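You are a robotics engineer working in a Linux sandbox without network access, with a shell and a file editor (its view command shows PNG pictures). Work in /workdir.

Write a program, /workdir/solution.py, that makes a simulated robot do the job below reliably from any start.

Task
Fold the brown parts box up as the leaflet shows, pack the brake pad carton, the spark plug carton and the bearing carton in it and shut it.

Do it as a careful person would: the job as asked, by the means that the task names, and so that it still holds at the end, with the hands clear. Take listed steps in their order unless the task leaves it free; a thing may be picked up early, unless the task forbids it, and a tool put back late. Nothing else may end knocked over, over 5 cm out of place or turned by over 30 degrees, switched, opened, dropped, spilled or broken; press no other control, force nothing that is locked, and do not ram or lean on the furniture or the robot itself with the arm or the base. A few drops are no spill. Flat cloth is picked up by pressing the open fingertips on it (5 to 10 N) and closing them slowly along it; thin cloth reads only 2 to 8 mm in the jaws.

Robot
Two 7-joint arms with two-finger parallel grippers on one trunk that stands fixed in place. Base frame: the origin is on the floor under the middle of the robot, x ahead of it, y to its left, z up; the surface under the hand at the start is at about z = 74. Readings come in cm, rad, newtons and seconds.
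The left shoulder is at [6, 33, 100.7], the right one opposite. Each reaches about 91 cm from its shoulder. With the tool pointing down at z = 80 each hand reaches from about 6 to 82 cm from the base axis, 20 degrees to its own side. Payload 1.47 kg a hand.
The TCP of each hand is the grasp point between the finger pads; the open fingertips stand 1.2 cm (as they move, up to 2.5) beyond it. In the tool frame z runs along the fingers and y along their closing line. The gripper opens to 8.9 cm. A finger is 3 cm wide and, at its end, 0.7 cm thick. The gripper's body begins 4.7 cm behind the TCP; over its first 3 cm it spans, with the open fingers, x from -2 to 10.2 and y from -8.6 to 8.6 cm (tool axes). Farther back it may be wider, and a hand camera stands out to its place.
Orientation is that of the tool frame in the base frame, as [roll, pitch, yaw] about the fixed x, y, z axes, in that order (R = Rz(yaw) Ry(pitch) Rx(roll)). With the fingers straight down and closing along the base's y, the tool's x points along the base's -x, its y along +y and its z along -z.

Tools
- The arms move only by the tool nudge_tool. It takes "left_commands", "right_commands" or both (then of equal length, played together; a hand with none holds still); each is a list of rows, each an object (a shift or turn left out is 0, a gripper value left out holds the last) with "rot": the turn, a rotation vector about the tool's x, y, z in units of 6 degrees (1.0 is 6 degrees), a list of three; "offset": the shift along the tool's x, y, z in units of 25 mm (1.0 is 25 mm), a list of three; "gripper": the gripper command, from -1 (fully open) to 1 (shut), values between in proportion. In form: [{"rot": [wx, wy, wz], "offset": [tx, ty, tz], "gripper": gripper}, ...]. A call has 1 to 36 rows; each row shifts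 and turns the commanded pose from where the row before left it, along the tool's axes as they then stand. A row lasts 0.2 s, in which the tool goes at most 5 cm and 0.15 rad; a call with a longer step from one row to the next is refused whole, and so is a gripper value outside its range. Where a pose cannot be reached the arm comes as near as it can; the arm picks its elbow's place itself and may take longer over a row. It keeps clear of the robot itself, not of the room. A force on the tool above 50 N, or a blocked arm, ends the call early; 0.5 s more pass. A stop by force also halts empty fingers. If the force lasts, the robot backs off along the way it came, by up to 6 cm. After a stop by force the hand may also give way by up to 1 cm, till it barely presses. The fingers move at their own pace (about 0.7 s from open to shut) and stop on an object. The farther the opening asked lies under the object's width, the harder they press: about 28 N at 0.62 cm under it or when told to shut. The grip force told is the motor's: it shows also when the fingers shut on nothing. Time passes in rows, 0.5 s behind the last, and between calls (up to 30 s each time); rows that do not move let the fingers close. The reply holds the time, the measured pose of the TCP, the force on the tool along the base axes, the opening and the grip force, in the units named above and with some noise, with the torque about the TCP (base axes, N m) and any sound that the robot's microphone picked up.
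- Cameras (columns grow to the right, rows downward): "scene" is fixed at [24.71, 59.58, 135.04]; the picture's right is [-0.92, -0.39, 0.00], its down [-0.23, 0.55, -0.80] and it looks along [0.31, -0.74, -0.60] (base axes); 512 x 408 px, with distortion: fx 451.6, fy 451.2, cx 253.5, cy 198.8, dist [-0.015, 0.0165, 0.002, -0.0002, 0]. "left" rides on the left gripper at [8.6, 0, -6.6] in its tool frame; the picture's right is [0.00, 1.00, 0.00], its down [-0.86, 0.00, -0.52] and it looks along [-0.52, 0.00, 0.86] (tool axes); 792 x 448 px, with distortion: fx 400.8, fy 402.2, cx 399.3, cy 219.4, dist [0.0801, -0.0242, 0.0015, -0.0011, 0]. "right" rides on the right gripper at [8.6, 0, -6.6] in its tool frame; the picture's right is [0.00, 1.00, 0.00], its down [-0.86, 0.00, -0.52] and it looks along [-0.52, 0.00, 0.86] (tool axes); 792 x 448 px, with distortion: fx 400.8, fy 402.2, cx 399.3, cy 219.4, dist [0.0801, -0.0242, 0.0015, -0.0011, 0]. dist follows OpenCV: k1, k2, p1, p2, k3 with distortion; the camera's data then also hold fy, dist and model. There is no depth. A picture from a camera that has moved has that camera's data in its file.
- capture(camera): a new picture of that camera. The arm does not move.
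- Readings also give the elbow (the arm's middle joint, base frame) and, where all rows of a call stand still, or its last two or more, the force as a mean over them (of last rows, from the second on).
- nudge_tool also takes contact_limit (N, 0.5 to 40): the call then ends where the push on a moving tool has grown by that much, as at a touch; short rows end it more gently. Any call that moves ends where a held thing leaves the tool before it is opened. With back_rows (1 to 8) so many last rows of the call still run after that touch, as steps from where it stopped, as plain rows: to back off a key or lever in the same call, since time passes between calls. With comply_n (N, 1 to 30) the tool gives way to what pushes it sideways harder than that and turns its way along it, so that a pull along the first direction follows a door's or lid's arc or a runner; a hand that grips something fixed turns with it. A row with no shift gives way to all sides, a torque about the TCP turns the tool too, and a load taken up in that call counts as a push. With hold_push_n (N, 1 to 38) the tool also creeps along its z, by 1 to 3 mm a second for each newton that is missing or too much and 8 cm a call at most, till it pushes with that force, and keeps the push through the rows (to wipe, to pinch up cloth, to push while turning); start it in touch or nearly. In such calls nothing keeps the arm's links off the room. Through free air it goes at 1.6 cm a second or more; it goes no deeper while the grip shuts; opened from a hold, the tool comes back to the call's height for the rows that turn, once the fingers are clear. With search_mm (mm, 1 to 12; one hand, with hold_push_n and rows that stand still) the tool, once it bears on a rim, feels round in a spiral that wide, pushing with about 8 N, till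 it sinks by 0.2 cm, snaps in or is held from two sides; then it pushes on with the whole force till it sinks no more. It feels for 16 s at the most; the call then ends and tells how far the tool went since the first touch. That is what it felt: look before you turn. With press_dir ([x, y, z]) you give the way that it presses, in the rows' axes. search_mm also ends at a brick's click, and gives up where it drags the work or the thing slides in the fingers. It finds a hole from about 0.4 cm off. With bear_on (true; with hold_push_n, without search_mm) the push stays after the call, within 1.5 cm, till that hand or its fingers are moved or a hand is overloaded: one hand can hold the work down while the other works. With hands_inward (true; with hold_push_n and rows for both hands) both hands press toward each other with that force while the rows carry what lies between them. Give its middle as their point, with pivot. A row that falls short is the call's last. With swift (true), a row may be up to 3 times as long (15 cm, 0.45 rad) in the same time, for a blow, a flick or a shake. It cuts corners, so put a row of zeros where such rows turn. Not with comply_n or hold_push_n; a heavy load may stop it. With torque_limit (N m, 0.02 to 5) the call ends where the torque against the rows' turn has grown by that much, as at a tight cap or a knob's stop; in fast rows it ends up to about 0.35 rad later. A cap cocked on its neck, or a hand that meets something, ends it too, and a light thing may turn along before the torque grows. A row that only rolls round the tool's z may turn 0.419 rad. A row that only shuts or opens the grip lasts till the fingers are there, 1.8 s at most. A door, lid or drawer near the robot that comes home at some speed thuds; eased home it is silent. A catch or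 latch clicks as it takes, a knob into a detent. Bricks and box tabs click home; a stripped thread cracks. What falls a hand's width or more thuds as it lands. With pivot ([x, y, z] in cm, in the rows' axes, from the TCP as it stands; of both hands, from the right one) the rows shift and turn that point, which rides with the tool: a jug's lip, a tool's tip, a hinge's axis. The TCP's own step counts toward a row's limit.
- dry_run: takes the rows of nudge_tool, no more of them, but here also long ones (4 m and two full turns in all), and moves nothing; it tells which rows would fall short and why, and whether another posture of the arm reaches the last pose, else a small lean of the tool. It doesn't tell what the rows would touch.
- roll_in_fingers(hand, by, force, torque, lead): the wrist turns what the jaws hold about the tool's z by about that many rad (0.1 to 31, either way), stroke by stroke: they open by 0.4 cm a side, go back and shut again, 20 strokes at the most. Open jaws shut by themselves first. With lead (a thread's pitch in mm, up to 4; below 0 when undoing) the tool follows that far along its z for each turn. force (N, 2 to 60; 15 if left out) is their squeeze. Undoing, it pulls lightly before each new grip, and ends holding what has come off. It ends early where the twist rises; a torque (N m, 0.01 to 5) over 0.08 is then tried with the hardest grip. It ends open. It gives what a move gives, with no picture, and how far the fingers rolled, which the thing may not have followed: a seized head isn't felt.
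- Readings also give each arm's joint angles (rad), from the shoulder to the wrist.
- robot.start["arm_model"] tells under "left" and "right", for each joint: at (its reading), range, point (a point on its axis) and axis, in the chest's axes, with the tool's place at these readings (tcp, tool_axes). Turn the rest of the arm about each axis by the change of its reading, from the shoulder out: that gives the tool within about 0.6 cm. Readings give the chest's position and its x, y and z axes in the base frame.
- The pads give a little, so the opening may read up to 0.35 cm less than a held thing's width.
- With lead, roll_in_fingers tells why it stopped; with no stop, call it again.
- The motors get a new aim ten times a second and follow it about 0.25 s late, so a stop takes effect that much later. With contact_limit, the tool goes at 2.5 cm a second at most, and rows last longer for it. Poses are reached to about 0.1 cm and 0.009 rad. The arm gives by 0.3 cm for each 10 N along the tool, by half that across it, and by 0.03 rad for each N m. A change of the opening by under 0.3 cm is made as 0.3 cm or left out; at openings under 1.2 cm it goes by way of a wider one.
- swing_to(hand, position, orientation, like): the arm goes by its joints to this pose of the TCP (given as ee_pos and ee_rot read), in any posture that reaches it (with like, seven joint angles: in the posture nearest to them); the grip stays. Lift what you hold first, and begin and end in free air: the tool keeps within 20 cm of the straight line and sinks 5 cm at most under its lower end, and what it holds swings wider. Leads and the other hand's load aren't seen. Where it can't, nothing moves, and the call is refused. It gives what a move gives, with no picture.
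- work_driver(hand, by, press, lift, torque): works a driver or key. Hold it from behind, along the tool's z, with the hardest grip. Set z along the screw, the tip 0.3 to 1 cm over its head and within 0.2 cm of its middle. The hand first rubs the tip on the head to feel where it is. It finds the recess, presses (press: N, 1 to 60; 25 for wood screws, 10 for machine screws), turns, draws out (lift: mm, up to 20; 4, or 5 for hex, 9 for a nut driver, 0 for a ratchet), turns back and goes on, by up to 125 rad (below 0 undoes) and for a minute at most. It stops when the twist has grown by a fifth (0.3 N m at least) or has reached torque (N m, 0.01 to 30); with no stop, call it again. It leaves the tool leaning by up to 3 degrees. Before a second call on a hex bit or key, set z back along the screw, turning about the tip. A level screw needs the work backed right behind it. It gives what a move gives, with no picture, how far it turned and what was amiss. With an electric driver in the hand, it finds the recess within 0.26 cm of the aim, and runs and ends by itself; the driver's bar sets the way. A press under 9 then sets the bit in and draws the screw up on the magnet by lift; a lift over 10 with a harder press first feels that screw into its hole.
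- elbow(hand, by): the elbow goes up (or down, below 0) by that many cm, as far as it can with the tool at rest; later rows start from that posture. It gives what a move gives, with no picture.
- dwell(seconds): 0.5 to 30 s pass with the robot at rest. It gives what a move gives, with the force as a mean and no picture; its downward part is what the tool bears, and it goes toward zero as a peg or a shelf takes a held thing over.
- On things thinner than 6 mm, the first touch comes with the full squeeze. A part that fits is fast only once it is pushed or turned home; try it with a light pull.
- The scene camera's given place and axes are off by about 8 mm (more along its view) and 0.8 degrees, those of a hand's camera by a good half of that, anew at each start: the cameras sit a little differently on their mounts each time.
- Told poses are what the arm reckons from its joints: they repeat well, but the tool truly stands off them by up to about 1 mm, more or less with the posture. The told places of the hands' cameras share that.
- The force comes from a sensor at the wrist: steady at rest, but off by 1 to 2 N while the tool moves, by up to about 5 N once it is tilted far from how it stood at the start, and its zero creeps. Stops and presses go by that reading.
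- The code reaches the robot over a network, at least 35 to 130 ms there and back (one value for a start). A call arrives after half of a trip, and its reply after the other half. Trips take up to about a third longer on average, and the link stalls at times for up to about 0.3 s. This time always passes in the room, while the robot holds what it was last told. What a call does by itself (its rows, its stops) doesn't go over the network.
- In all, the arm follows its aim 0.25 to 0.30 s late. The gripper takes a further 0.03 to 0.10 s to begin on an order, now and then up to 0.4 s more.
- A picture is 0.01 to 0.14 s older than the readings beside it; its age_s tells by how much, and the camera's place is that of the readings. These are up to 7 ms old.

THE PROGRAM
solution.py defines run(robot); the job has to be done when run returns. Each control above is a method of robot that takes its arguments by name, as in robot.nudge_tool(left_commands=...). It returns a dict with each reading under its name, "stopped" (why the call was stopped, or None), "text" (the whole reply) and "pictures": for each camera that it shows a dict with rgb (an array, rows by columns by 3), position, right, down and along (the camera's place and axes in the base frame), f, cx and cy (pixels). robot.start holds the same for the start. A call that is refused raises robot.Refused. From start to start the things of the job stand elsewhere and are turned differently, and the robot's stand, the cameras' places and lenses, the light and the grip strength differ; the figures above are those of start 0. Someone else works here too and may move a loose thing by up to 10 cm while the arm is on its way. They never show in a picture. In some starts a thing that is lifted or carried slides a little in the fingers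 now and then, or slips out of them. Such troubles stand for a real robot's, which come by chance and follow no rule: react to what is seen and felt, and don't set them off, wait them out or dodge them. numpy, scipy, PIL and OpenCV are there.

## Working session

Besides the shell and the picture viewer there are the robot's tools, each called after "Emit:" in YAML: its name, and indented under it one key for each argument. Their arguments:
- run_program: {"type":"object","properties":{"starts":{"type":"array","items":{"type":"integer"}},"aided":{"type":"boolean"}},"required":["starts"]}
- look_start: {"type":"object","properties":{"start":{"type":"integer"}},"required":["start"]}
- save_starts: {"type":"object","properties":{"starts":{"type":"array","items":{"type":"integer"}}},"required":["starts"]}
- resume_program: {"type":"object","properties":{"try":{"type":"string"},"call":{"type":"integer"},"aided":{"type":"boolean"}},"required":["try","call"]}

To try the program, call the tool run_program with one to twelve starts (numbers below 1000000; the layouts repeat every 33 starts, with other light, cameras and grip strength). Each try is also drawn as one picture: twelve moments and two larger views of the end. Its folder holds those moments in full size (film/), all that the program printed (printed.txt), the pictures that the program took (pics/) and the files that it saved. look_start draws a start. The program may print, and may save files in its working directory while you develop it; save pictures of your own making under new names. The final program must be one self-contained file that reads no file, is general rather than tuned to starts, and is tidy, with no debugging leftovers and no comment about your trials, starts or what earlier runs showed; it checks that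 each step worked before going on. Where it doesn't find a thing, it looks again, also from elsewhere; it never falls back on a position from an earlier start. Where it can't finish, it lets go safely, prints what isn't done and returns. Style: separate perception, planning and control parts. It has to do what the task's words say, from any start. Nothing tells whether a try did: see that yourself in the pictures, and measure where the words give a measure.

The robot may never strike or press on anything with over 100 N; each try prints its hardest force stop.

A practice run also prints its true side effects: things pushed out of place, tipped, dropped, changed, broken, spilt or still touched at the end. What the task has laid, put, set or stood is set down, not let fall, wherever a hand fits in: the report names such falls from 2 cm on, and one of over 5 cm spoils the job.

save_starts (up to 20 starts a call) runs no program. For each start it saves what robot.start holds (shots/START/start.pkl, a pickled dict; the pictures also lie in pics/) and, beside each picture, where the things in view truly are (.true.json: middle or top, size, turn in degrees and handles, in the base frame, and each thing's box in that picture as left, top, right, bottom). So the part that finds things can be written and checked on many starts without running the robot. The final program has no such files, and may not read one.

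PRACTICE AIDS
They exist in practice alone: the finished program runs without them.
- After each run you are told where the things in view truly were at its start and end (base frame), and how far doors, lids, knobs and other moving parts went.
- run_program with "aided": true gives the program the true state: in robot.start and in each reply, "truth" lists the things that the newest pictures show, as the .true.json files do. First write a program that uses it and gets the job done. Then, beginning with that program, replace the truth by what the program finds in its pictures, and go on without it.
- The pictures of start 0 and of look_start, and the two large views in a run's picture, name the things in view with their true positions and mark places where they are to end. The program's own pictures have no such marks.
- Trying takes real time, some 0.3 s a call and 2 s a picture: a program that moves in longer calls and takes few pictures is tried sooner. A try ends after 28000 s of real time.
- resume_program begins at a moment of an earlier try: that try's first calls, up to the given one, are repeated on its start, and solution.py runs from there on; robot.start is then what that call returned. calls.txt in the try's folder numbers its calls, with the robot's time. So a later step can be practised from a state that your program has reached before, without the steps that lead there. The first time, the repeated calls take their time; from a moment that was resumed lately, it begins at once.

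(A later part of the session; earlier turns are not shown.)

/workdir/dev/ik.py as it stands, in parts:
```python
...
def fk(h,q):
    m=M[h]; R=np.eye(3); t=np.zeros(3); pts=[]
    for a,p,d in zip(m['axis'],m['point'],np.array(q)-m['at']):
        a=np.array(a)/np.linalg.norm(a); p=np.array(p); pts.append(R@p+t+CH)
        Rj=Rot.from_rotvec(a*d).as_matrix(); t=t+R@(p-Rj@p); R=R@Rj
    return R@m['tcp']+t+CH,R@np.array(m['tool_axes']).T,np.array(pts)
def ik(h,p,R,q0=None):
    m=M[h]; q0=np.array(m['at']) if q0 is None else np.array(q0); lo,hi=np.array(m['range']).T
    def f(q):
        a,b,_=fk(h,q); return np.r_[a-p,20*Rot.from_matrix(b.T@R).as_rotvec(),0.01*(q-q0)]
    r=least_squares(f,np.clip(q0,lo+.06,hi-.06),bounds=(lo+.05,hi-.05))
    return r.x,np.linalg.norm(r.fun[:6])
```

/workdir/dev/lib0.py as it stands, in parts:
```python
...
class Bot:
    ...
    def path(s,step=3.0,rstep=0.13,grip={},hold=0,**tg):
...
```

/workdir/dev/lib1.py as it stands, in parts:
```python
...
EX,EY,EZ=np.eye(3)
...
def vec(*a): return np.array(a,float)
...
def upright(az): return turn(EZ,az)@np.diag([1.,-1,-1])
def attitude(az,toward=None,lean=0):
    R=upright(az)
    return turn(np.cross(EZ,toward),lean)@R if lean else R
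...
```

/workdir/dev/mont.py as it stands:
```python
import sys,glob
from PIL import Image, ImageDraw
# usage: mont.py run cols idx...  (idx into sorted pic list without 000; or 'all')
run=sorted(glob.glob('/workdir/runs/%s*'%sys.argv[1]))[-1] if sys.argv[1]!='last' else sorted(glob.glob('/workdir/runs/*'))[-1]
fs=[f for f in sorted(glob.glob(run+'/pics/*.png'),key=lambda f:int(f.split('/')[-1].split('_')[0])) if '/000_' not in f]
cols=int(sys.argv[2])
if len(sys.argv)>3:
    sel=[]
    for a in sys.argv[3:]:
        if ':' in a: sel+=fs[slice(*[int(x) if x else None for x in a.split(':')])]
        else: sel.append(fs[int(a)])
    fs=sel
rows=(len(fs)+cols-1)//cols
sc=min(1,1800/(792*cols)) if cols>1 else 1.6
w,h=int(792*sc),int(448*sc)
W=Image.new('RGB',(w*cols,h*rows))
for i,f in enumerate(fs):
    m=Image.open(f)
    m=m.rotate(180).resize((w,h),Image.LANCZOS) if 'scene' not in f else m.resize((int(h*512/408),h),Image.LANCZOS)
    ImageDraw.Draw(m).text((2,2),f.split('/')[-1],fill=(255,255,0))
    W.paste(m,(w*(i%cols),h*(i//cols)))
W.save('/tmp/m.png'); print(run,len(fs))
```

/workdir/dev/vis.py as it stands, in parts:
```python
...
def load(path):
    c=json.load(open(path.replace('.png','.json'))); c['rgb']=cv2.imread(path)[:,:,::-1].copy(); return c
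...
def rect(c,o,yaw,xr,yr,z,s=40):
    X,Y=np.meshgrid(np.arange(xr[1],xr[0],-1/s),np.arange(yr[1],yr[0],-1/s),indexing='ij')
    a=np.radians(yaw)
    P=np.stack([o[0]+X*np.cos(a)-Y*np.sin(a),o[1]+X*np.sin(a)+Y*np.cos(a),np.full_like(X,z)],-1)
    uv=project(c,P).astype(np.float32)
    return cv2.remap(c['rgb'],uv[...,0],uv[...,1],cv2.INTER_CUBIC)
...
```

```bash
cd /workdir; for r in 017 018 019 020; do echo == $r; sed -n '/^def run/,$p' runs/$r*/solution.py; done; cut -c1-230 runs/017*/printed.txt | tail -n +14;  cut -c1-230 runs/019*/printed.txt; cat dev/ik.py
```

```text
== 017
def run(robot):
    A=Arms(robot); box=A.true_box()
    A.travel({h:home(h) for h in HANDS},height=90)
    fold_side(A,box,-1)
    A.unpress('left'); A.travel({'left':home('left')})
    A.look('right','left'); box=A.true_box()
    drag(A,box,-1,Frame((40,0,74),0))
    A.travel({'right':home('right')}); A.look('right','left'); box=A.true_box()
    fold_side(A,box,1)
    for e in (1,-1): fold_ear(A,box,1,e)
    A.travel({'left':home('left')}); A.unpress('right'); A.travel({'right':home('right')}); A.look('right','left'); box=A.true_box()
    hold_floor(A,box,'left',(2,3.6),F=30,lean=20)
    for e in (1,-1): fold_ear(A,box,-1,e)
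    A.look('right'); box=A.true_box()
    front_up(A,box,'right',-2.5)
    A.look('right','scene')
== 018
def run(robot):
    A=Arms(robot); box=Frame((40.05,-0.25,74),-0.3)
    A.unpress('left'); pinch_side(A,box,1); A.look('left','right'); 
    roll_top(A,box,-1)
    A.grip('left',4); A.look('right',only=FR)
    squeeze(A,box,1)
    A.grip('left',4)
    A.travel({h:home(h) for h in HANDS},height=88); A.look('left','right','scene')
== 019
def run(robot):
    A=Arms(robot); box=Frame((40.05,-0.25,74),-0.3)
    A.unpress('left'); pinch_side(A,box,1); A.look('left','right'); 
    roll_top(A,box,-1)
    A.grip('left',4); A.look('right',only=FR)
    squeeze(A,box,1)
    A.grip('left',4)
    A.travel({h:home(h) for h in HANDS},height=88); A.look('left','right','scene')
== 020
def run(robot):
    A=Arms(robot); box=Frame((40.05,-0.25,74),-0.3); s=1
    h=HAND[s]; R=upright(90*s)
    def at(z,w): return box.pose((-7.45,3*s,z),R,pad(R,-EX,w),w)
    p,Rr=A.aim['right']; A.move({'right':(p+vec(0,-1.5,5),Rr,None)},step=1); A.travel({'right':home('right')},height=88); A.look(h,only=FR)
    for z,w in ((2.2,3.2),(1.5,2.9),(0.8,2.9),(0.7,2.3),(0.7,1.6),(0.7,0.3)):
        A.move({h:at(z,w)},step=0.5,rest=3); A.show('sq',h,box,pad(R,EX,w)); A.look(h,only=FR)
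    A.grip('left',4)
    A.travel({h:home(h) for h in HANDS},height=88); A.look('left','right','scene')
bear right t 59.3 at [-0.29 -3.51  0.34] aim [-0.29 -3.51  0.34] F [-1.63  5.79 40.1 ] op 0.0 21.0
edge left t 69.3 at [ 0.05 13.31  0.01] aim [ 0.   12.39 -0.07] F [ 0.11 15.6   6.8 ] op 8.92 0.2
top left t 72.8 at [ 0.02 12.23  2.72] aim [-0.   11.32  2.68] F [-1.28 14.79  6.6 ] op 8.92 0.5
   look {Lside: 15.7, Rside: 81.1}
over left t 83.0 at [0.15 6.24 1.45] aim [-0.   6.   0.7] F [-3.05  8.88 14.7 ] op 4.24 5.2
   look {Lside: 156.1, Rside: 81.0, Lback ear: -60.9, Lfront ear: -61.0, Rfront ear: -31.0, Rback ear: -31.1}
   look {BOX: ([40.1, -0.2, 74.1], -90.0, 0), Lside: 81.9, Rside: 81.0, Lback ear: -31.8, Lfront ear: -31.8, Rfront ear: -31.0, Rback ear: -31.1}
   look {Lback ear: 142.8, Rside: 80.9, Lside: 80.5, Rfront ear: -31.0, Rback ear: -31.1, Lfront ear: -31.8}
   look {Lback ear: 75.4, Rside: 80.8, Lside: 80.5, Rfront ear: -31.0, Rback ear: -31.0}
   look {Lfront ear: 142.8, Rside: 80.7, Lside: 80.7, Rfront ear: -31.0, Rback ear: -31.0, Lback ear: 75.3}
   look {Lfront ear: 75.0, Rside: 80.6, Lside: 79.0, Rfront ear: -31.0, Rback ear: -31.0, Lback ear: 75.3}
   look {BOX: ([40.0, -0.2, 74.1], -90.0, 0), Rside: 80.5, Lside: 79.0, Rback ear: -31.0, Lback ear: 75.3, Rfront ear: -31.0, Lfront ear: 75.0}
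box [40.   -0.25 74.  ] 0.0
bear left t 120.3 at [1.88 3.82 0.34] aim [1.88 3.82 0.34] F [-1.  -1.6 32.6] op 0.0 20.3
   look {Rback ear: 140.8, Lside: 79.2, Lback ear: 75.3, Rside: 80.2, Lfront ear: 74.9, Rfront ear: -31.0}
   look {Rback ear: 74.1, Lside: 79.2, Lback ear: 75.3, Lfront ear: 74.9, Rside: 80.2}
   look {Rfront ear: 142.2, Lside: 79.0, Lback ear: 75.3, Rside: 80.4, Lfront ear: 74.9, Rback ear: 74.1}
   look {Rfront ear: 75.1, Lside: 79.0, Lback ear: 75.3, Lfront ear: 74.9, Rside: 78.5, Rback ear: 74.1}
   look {BOX: ([40.0, -0.2, 74.1], -90.0, 0), Rfront ear: 75.1, Lside: 79.0, Lback ear: 75.3, Lfront ear: 74.9, Rside: 78.5, Rback ear: 74.1}
box [40.05 -0.25 74.  ] -0.3
   look {inner wall: 5.7, Lside: 78.7, wall top: 6.8, front wall: 85.4, Lfront ear: 88.4, Rfront ear: 88.1, Rside: 75.1}
   look {Lside: 78.7, inner wall: 1.4, Lfront ear: 75.0, wall top: 1.4, front wall: 41.8, Rfront ear: 75.0, Rside: 75.1}
   look {BOX: ([40.1, -0.2, 74.1], -90.0, 0), Lside: 78.7, Lback ear: 75.3, inner wall: 1.4, Lfront ear: 75.0, wall top: 1.4, front wall: 41.8, Rfront ear: 75.0, Rback ear: 74.1, Rside: 75.1}
pinch left t 161.7 at [1.44 9.16 1.61] aim [1.5  9.15 1.6 ] F [-0.   0.3  0.3] op 0.28 24.8
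   look {BOX: ([40.0, -0.2, 74.2], -90.0, 0), Lside: 89.7, Lback ear: 75.3, inner wall: 1.4, Lfront ear: 85.1, wall top: 1.4, front wall: 35.4, Rfront ear: 74.9, Rback ear: 74.0, Rside: 75.1}
up right t 171.5 at [-6.34 -5.72  6.96] aim [-6.34 -5.78  6.93] F [-3.51  1.08  0.9 ] op 6.04 0.9
   look {Lside: 89.6, Rfront ear: 91.6, Lfront ear: 90.1, Rside: 73.9, inner wall: 5.4, wall top: 7.6, front wall: 90.6}
side in right t 173.6 at [-6.21 -4.22  6.84] aim [-6.13 -4.08  6.86] F [-4.28 -3.52  2.6 ] op 6.12 1.7
   look {Lside: 90.2, Rfront ear: 90.2, inner wall: 7.6, wall top: 10.8, Lfront ear: 90.1, Rside: 85.7, front wall: 90.6}
flat right t 176.0 at [-4.38 -4.12  4.78] aim [-4.5  -4.08  4.58] F [-2.09 -1.51  5.2 ] op 6.12 1.5
   look {Lside: 90.1, Rfront ear: 90.1, Rside: 90.2, inner wall: 10.3, wall top: 75.7, front wall: 90.6, Lfront ear: 90.1}
down right t 177.9 at [-4.25 -4.1   3.88] aim [-4.45 -4.13  3.46] F [-1.59 -1.81 10.9 ] op 6.2 3.4
   look {Lside: 90.1, Rfront ear: 90.0, Rside: 90.2, inner wall: 7.7, wall top: 96.5, front wall: 90.6, Lfront ear: 90.1}
   look {Lside: 90.1, Rfront ear: 90.1, Rside: 90.2, inner wall: 7.7, wall top: 96.5, front wall: 90.6, Lfront ear: 90.1}
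   look {Rfront ear: 90.0, wall top: 96.5, inner wall: 7.7, Rside: 90.2, front wall: 90.6, Lfront ear: 90.0, Lside: 90.1}
sq left t 185.9 at [-3.72  2.9   3.36] aim [-3.85  3.    3.  ] F [0.59 1.1  6.3 ] op 3.64 0.7
   look {Rfront ear: 90.1, wall top: 97.3, inner wall: 14.5, front wall: 90.6, Lfront ear: 90.1, Rside: 90.2, Lside: 90.1}
sq left t 187.8 at [-4.21  2.81  2.65] aim [-4.45  3.    2.2 ] F [1.5  0.91 6.5 ] op 3.0 1.0
   look {wall top: 97.5, Rfront ear: 90.1, inner wall: 31.9, front wall: 90.6, Lfront ear: 90.1, Rside: 90.2, Lside: 90.2}
   >> 189.6 ['stopped in row 4 (left hand): the held thing left the tool; the commanded pose is now the measured one']
sq left t 189.6 at [-4.76  2.8   1.95] aim [-4.76  2.8   1.95] F [0.19 1.3  2.5 ] op 2.56 3.5
   look {wall top: 97.2, Rfront ear: 89.9, inner wall: 48.3, front wall: 90.5, Lfront ear: 89.9, Rside: 90.3, Lside: 90.2}
sq left t 191.4 at [-5.38  2.78  1.95] aim [-5.85  3.    1.3 ] F [ 3.69  1.52 12.6 ] op 2.0 11.8
   look {wall top: 96.6, Rfront ear: 89.6, inner wall: 59.2, front wall: 90.0, Lfront ear: 89.6, Rside: 90.3, Lside: 90.2}
sq left t 193.2 at [-6.28  2.74  1.97] aim [-6.85  3.    1.3 ] F [ 4.09  1.72 11.9 ] op 1.92 26.3
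   look {wall top: 96.5, Rfront ear: 89.5, inner wall: 61.5, front wall: 88.5, Lfront ear: 89.5, Rside: 90.2, Lside: 90.2}
   look {BOX: ([39.2, 0.0, 74.1], -90.0, 0), Lside: 82.1, Rside: 81.4, Lback ear: 75.1, Rback ear: 73.9, Lfront ear: 81.0, Rfront ear: 80.5, inner wall: 32.5, wall top: 57.1}
import numpy as np, pickle
from scipy.spatial.transform import Rotation as Rot
from scipy.optimize import least_squares
S=pickle.load(open('/workdir/shots/12/start.pkl','rb')); M=S['arm_model']; CH=np.array([0,0,100.72])
def fk(h,q):
    m=M[h]; R=np.eye(3); t=np.zeros(3); pts=[]
    for a,p,d in zip(m['axis'],m['point'],np.array(q)-m['at']):
        a=np.array(a)/np.linalg.norm(a); p=np.array(p); pts.append(R@p+t+CH)
        Rj=Rot.from_rotvec(a*d).as_matrix(); t=t+R@(p-Rj@p); R=R@Rj
    return R@m['tcp']+t+CH,R@np.array(m['tool_axes']).T,np.array(pts)
def ik(h,p,R,q0=None):
    m=M[h]; q0=np.array(m['at']) if q0 is None else np.array(q0); lo,hi=np.array(m['range']).T
    def f(q):
        a,b,_=fk(h,q); return np.r_[a-p,20*Rot.from_matrix(b.T@R).as_rotvec(),0.01*(q-q0)]
    r=least_squares(f,np.clip(q0,lo+.06,hi-.06),bounds=(lo+.05,hi-.05))
    return r.x,np.linalg.norm(r.fun[:6])
```

```bash
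cd /workdir; sed -n '/^def squeeze/,/^def /p' runs/019*/solution.py; python3 dev/mont.py 017 2 -3: ; python3 - <<'E'
from PIL import Image
import glob
fs=['shots/%d/pics/000_%s.png'%(s,h) for s,h in ((0,'left'),(1,'left'),(3,'right'),(5,'left'),(9,'right'),(14,'left'),(16,'right'),(19,'left'))]
W=Image.new('RGB',(792*2,448*4))
for i,f in enumerate(fs): W.paste(Image.open(f).rotate(180),(792*(i%2),448*(i//2)))
W.save('/tmp/a.png')
E
```

```text
def squeeze(A,box,s):
    h=HAND[s]; R=upright(90*s)
    def at(z,w): return box.pose((-7.45,3*s,z),R,pad(R,-EX,w),w)
    A.travel({h:at(6,3.6)},height=85); A.look(h,only=FR)
    for z,w in ((3,3.6),(2.2,3.0),(1.5,2.4),(1.3,1.6),(1.3,0.6)):
        A.move({h:at(z,w)},step=0.5,rest=3); A.show('sq',h,box,pad(R,EX,w)); A.look(h,only=FR)
def run(robot):
/workdir/runs/017_start12 3
```

View /tmp/a.png

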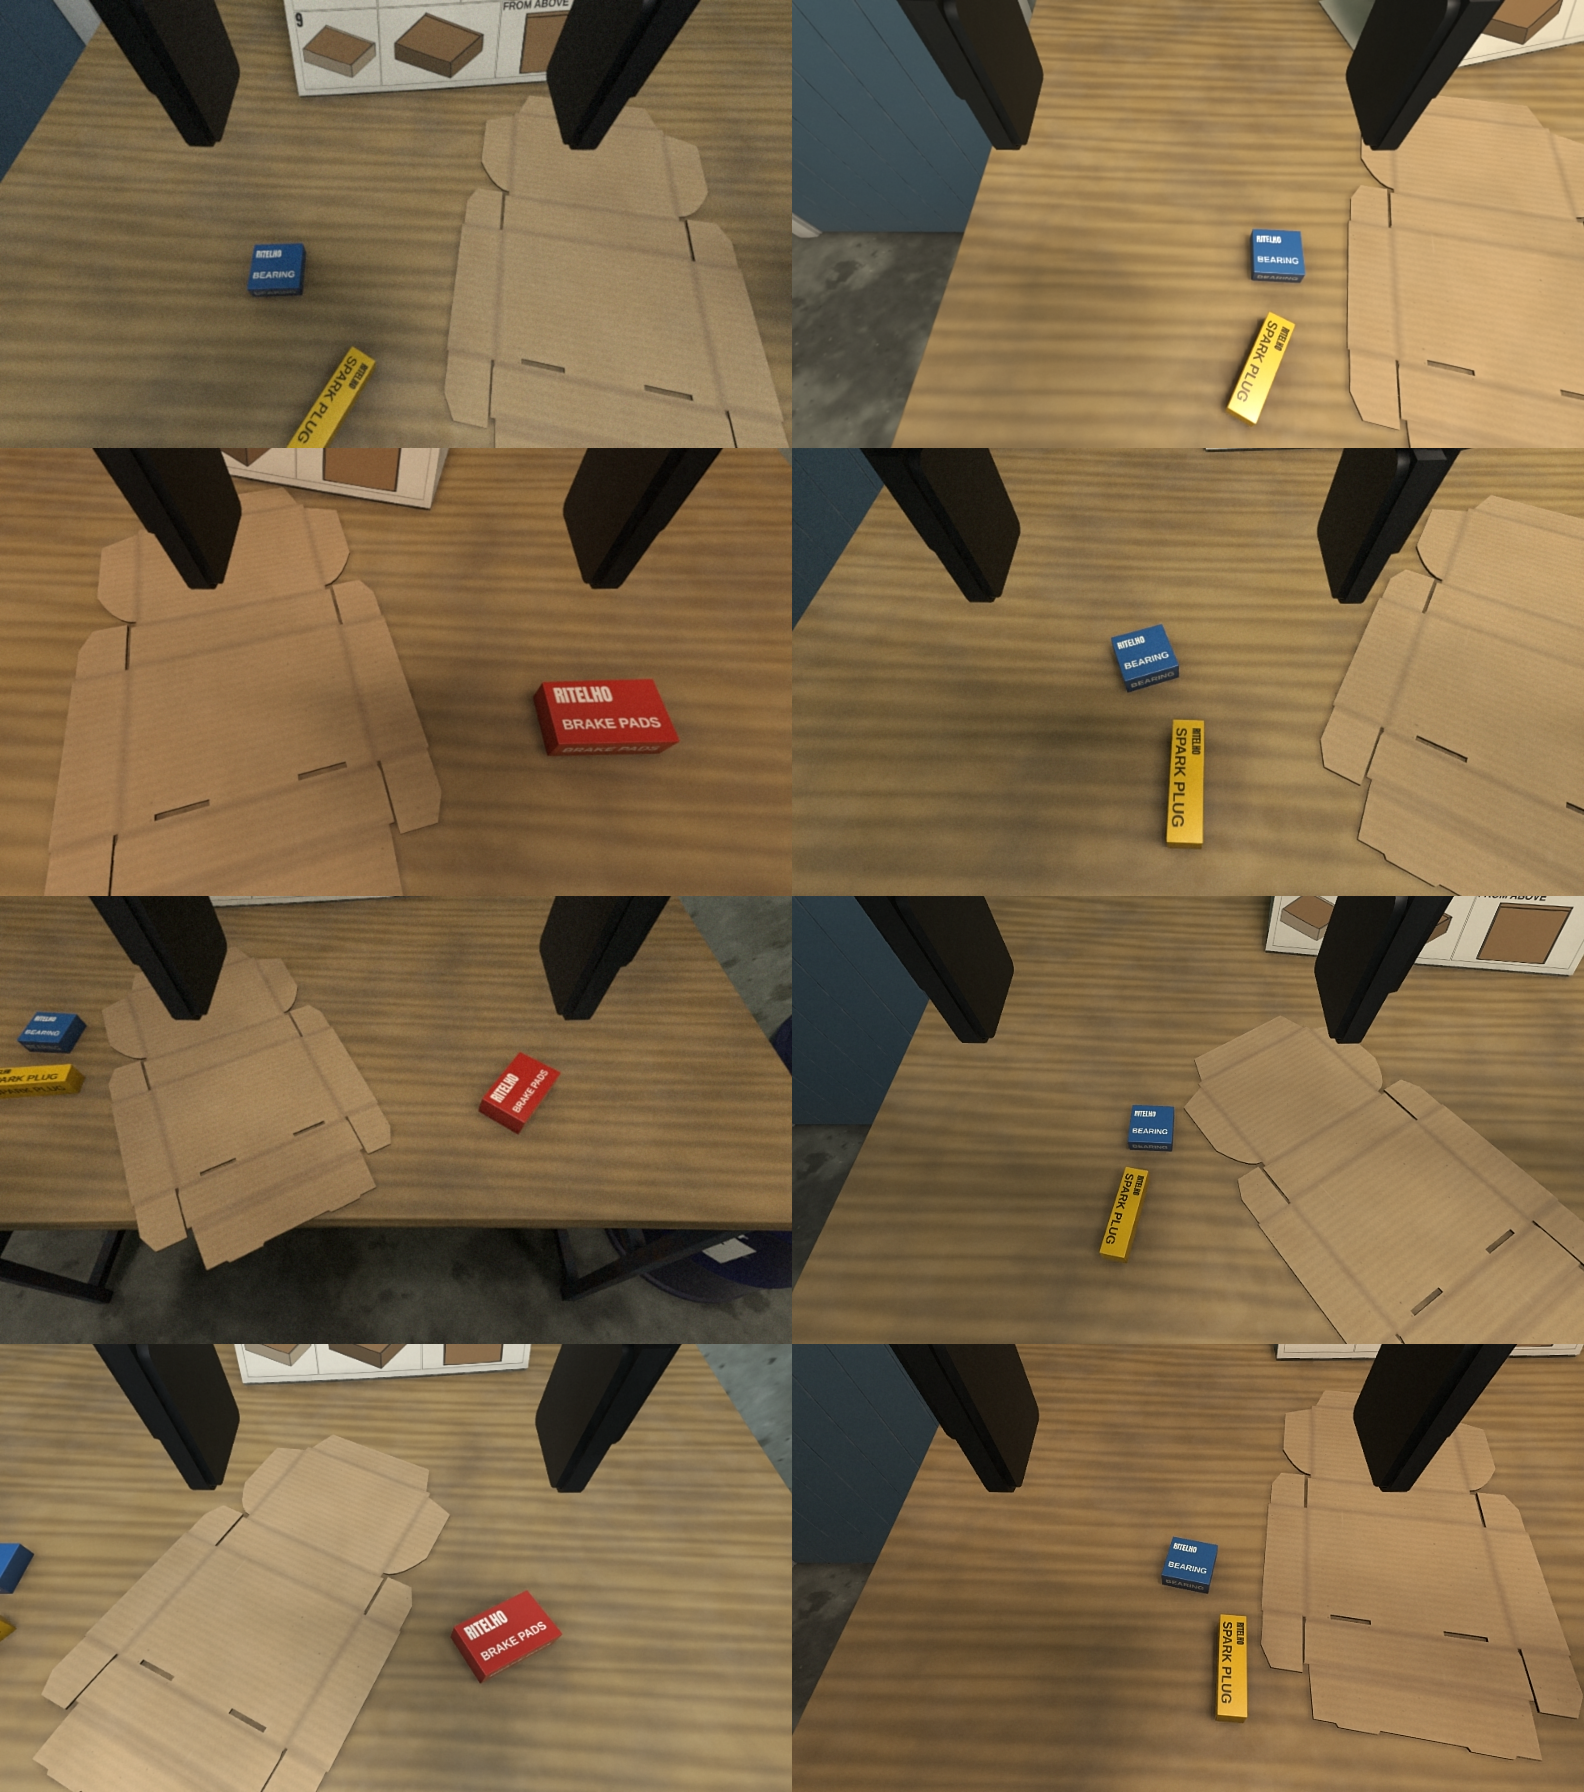

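```bash
cd /workdir; cat > /tmp/top.py <<'E'
import sys; sys.path.insert(0,'/workdir/dev')
from vis import *
from PIL import Image
tiles=[]
for s in range(20):
    ims=[rect(load('shots/%d/pics/000_%s.png'%(s,c)),(0,0),0,(10,100),(-60,60),74,s=3) for c in ('scene','left','right')]
    im=ims[0].copy()
    for k in ims[1:]:
        m=(k.max(-1)>45); im[m]=k[m]
    for x in range(20,100,10):
        r=(100-x)*3; cv2.line(im,(0,r),(360,r),(0,255,255) if x in(30,70) else (0,120,255),1); cv2.putText(im,str(x),(0,r-1),0,0.35,(255,255,255),1)
    cv2.putText(im,str(s),(170,20),0,0.7,(255,255,0),2)
    tiles.append(im)
W=np.vstack([np.hstack(tiles[i:i+5]) for i in range(0,20,5)])
Image.fromarray(W).save('/tmp/a.png')
E
python3 /tmp/top.py
```

```text
(no output)
```

View /tmp/a.png

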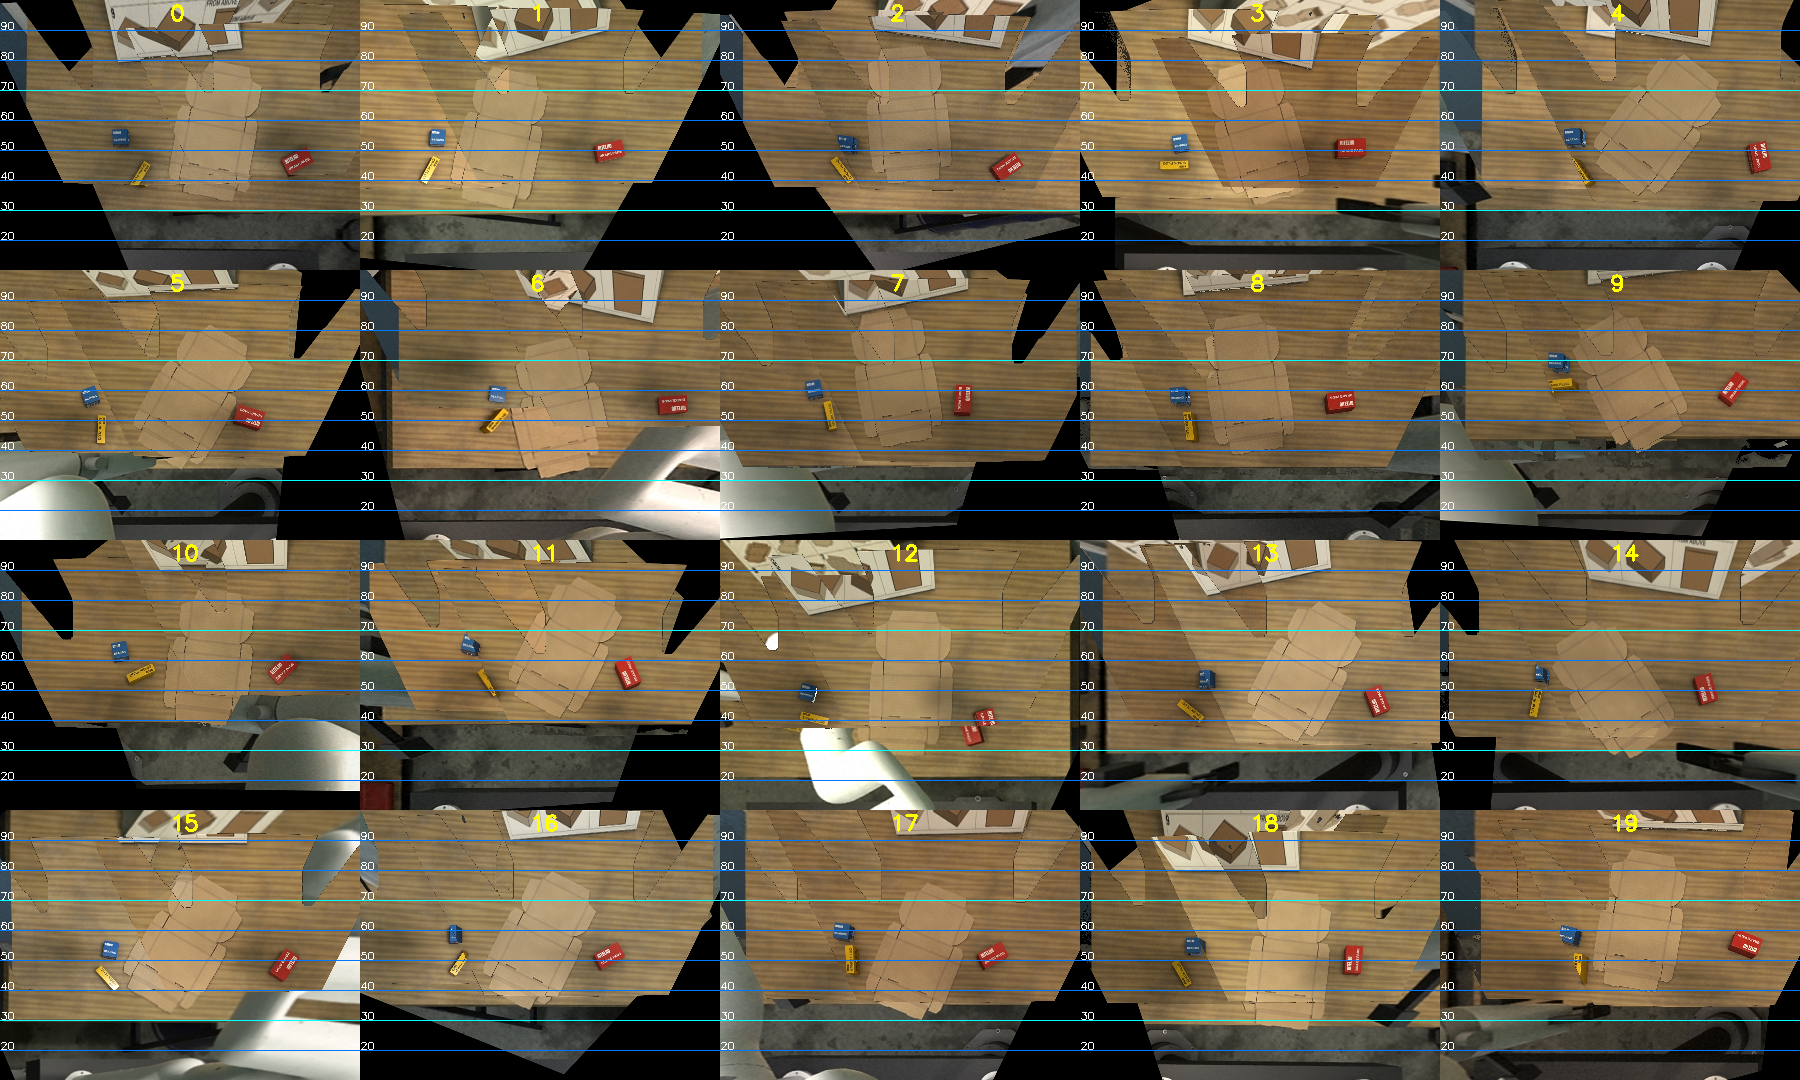

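```bash
cd /workdir; python3 - <<'E'
import sys,json; sys.path.insert(0,'dev')
from ik import *
from lib1 import *
d=json.load(open('shots/12/pics/000_right.true.json'))
for t in (d if isinstance(d,list) else d['things'])[:30]:
    if 'left side' in t['name'] or 'lid flap' in t['name'] or 'front wall' in t['name']: print(t)
p,R,pts=fk('left',M['left']['at']); print(p,R); print((pts-p)@R); print(pts); print(M['left']['range'])
def maxx(h,y,z,R):
    q=None; 
    for x in np.arange(45,95,0.5):
        q,e=ik(h,vec(x,y,z),R,q)
        if e>0.1: return x-0.5,q
for y in (33,20,8,0,-8):
  for nm,R in (('up0',upright(0)),('up90',upright(-90)),('lean20side',attitude(0,EY,20)),('lean20away',attitude(0,EX,20)),('lean15near',attitude(-90,-EX,15))):
    x,q=maxx('left',y,76,R); w=vec(x,y,76)-27*R[:,2]
    print(y,nm,x,round(np.linalg.norm(w-vec(6,33,100.7)),1),q)
E
```

```text
{'name': 'brown parts box left side', 'centre': [48.5, 8.0, 74.1], 'moves': 'turns', 'axis': [1.0, -0.04, 0.0], 'pivot': [48.4, 5.8, 74.1], 'now': 0.0, 'shut_open': [90.0, 0.0], 'box': [572, 40, 677, 202]}
{'name': 'brown parts box front wall', 'centre': [38.7, -2.9, 74.1], 'moves': 'turns', 'axis': [0.04, 1.0, 0.0], 'pivot': [40.9, -3.0, 74.1], 'now': -0.0, 'shut_open': [90.0, 0.0], 'box': [381, -14, 641, 41]}
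[44.43 23.44 97.78] [[-1. -0.  0.]
 [-0.  1. -0.]
 [-0. -0. -1.]]
[[ 38.42   9.58  -2.95]
 [ 38.42   9.58  -2.95]
 [ 40.76  23.95 -28.38]
 [ 35.99  22.25 -29.77]
 [  6.12   4.51 -24.68]
 [  6.12   4.51 -24.68]
 [ -0.     0.   -14.98]]
[[  6.    33.   100.72]
 [  6.    33.   100.72]
 [  3.66  47.38 126.14]
 [  8.43  45.69 127.54]
 [ 38.31  27.96 122.46]
 [ 38.31  27.96 122.46]
 [ 44.43  23.45 112.76]]
[[-3.05433, 3.05433], [-2.02458, 2.05949], [-3.05433, 3.05433], [-0.05236, 3.15905], [-3.05433, 3.05433], [-1.65806, 3.10669], [-3.05433, 3.05433]]
33 up0 78.5 72.5 [-0.    1.4   0.    0.4  -0.    1.33  0.  ]
33 up90 78.5 72.5 [-0.    1.4   0.    0.4  -0.    1.33 -1.57]
33 lean20side 78.0 72.6 [-0.18  1.42  0.35  0.4  -0.    1.36 -0.12]
33 lean20away 69.5 72.7 [ 0.    1.38 -0.    0.4   0.    1.7  -0.  ]
33 lean15near 84.5 71.5 [ 0.    1.44 -0.    0.4   0.    1.03 -1.57]
20 up0 77.0 72.2 [ 0.18  1.39 -0.    0.4   0.    1.34  0.18]
20 up90 77.0 72.2 [ 0.18  1.39 -0.    0.4   0.    1.34 -1.39]
20 lean20side 78.0 72.1 [0.   1.43 0.35 0.4  0.01 1.3  0.05]
20 lean20away 68.5 72.9 [ 0.17  1.38  0.07  0.4  -0.    1.69  0.19]
20 lean15near 83.5 71.7 [ 0.19  1.44 -0.05  0.4  -0.    1.03 -1.38]
8 up0 74.0 72.5 [ 0.35  1.4  -0.    0.4  -0.    1.34  0.35]
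8 up90 74.0 72.5 [ 0.35  1.4  -0.    0.4   0.    1.34 -1.22]
8 lean20side 76.5 72.2 [ 0.17  1.44  0.35  0.4  -0.    1.23  0.21]
8 lean20away 65.0 72.7 [0.33 1.38 0.12 0.4  0.   1.68 0.37]
8 lean15near 80.0 71.5 [ 0.37  1.44 -0.09  0.4   0.    1.05 -1.21]
0 up0 70.5 72.5 [ 0.47  1.4  -0.    0.4   0.    1.34  0.47]
0 up90 70.5 72.5 [ 0.47  1.4  -0.    0.4   0.    1.34 -1.1 ]
0 lean20side 74.0 72.0 [0.29 1.44 0.33 0.4  0.   1.19 0.32]
0 lean20away 61.5 72.7 [0.44 1.38 0.16 0.4  0.   1.66 0.49]
0 lean15near 76.5 71.6 [ 0.49  1.44 -0.12  0.4   0.    1.07 -1.08]
-8 up0 65.5 72.3 [ 0.6   1.39 -0.    0.4   0.    1.34  0.6 ]
-8 up90 65.5 72.3 [ 0.6   1.39 -0.    0.4   0.    1.34 -0.97]
-8 lean20side 70.5 71.9 [0.42 1.44 0.32 0.4  0.   1.14 0.43]
-8 lean20away 57.0 72.9 [ 0.56  1.39  0.21  0.4  -0.    1.63  0.63]
-8 lean15near 72.0 71.9 [ 0.62  1.44 -0.15  0.4  -0.    1.08 -0.95]
```

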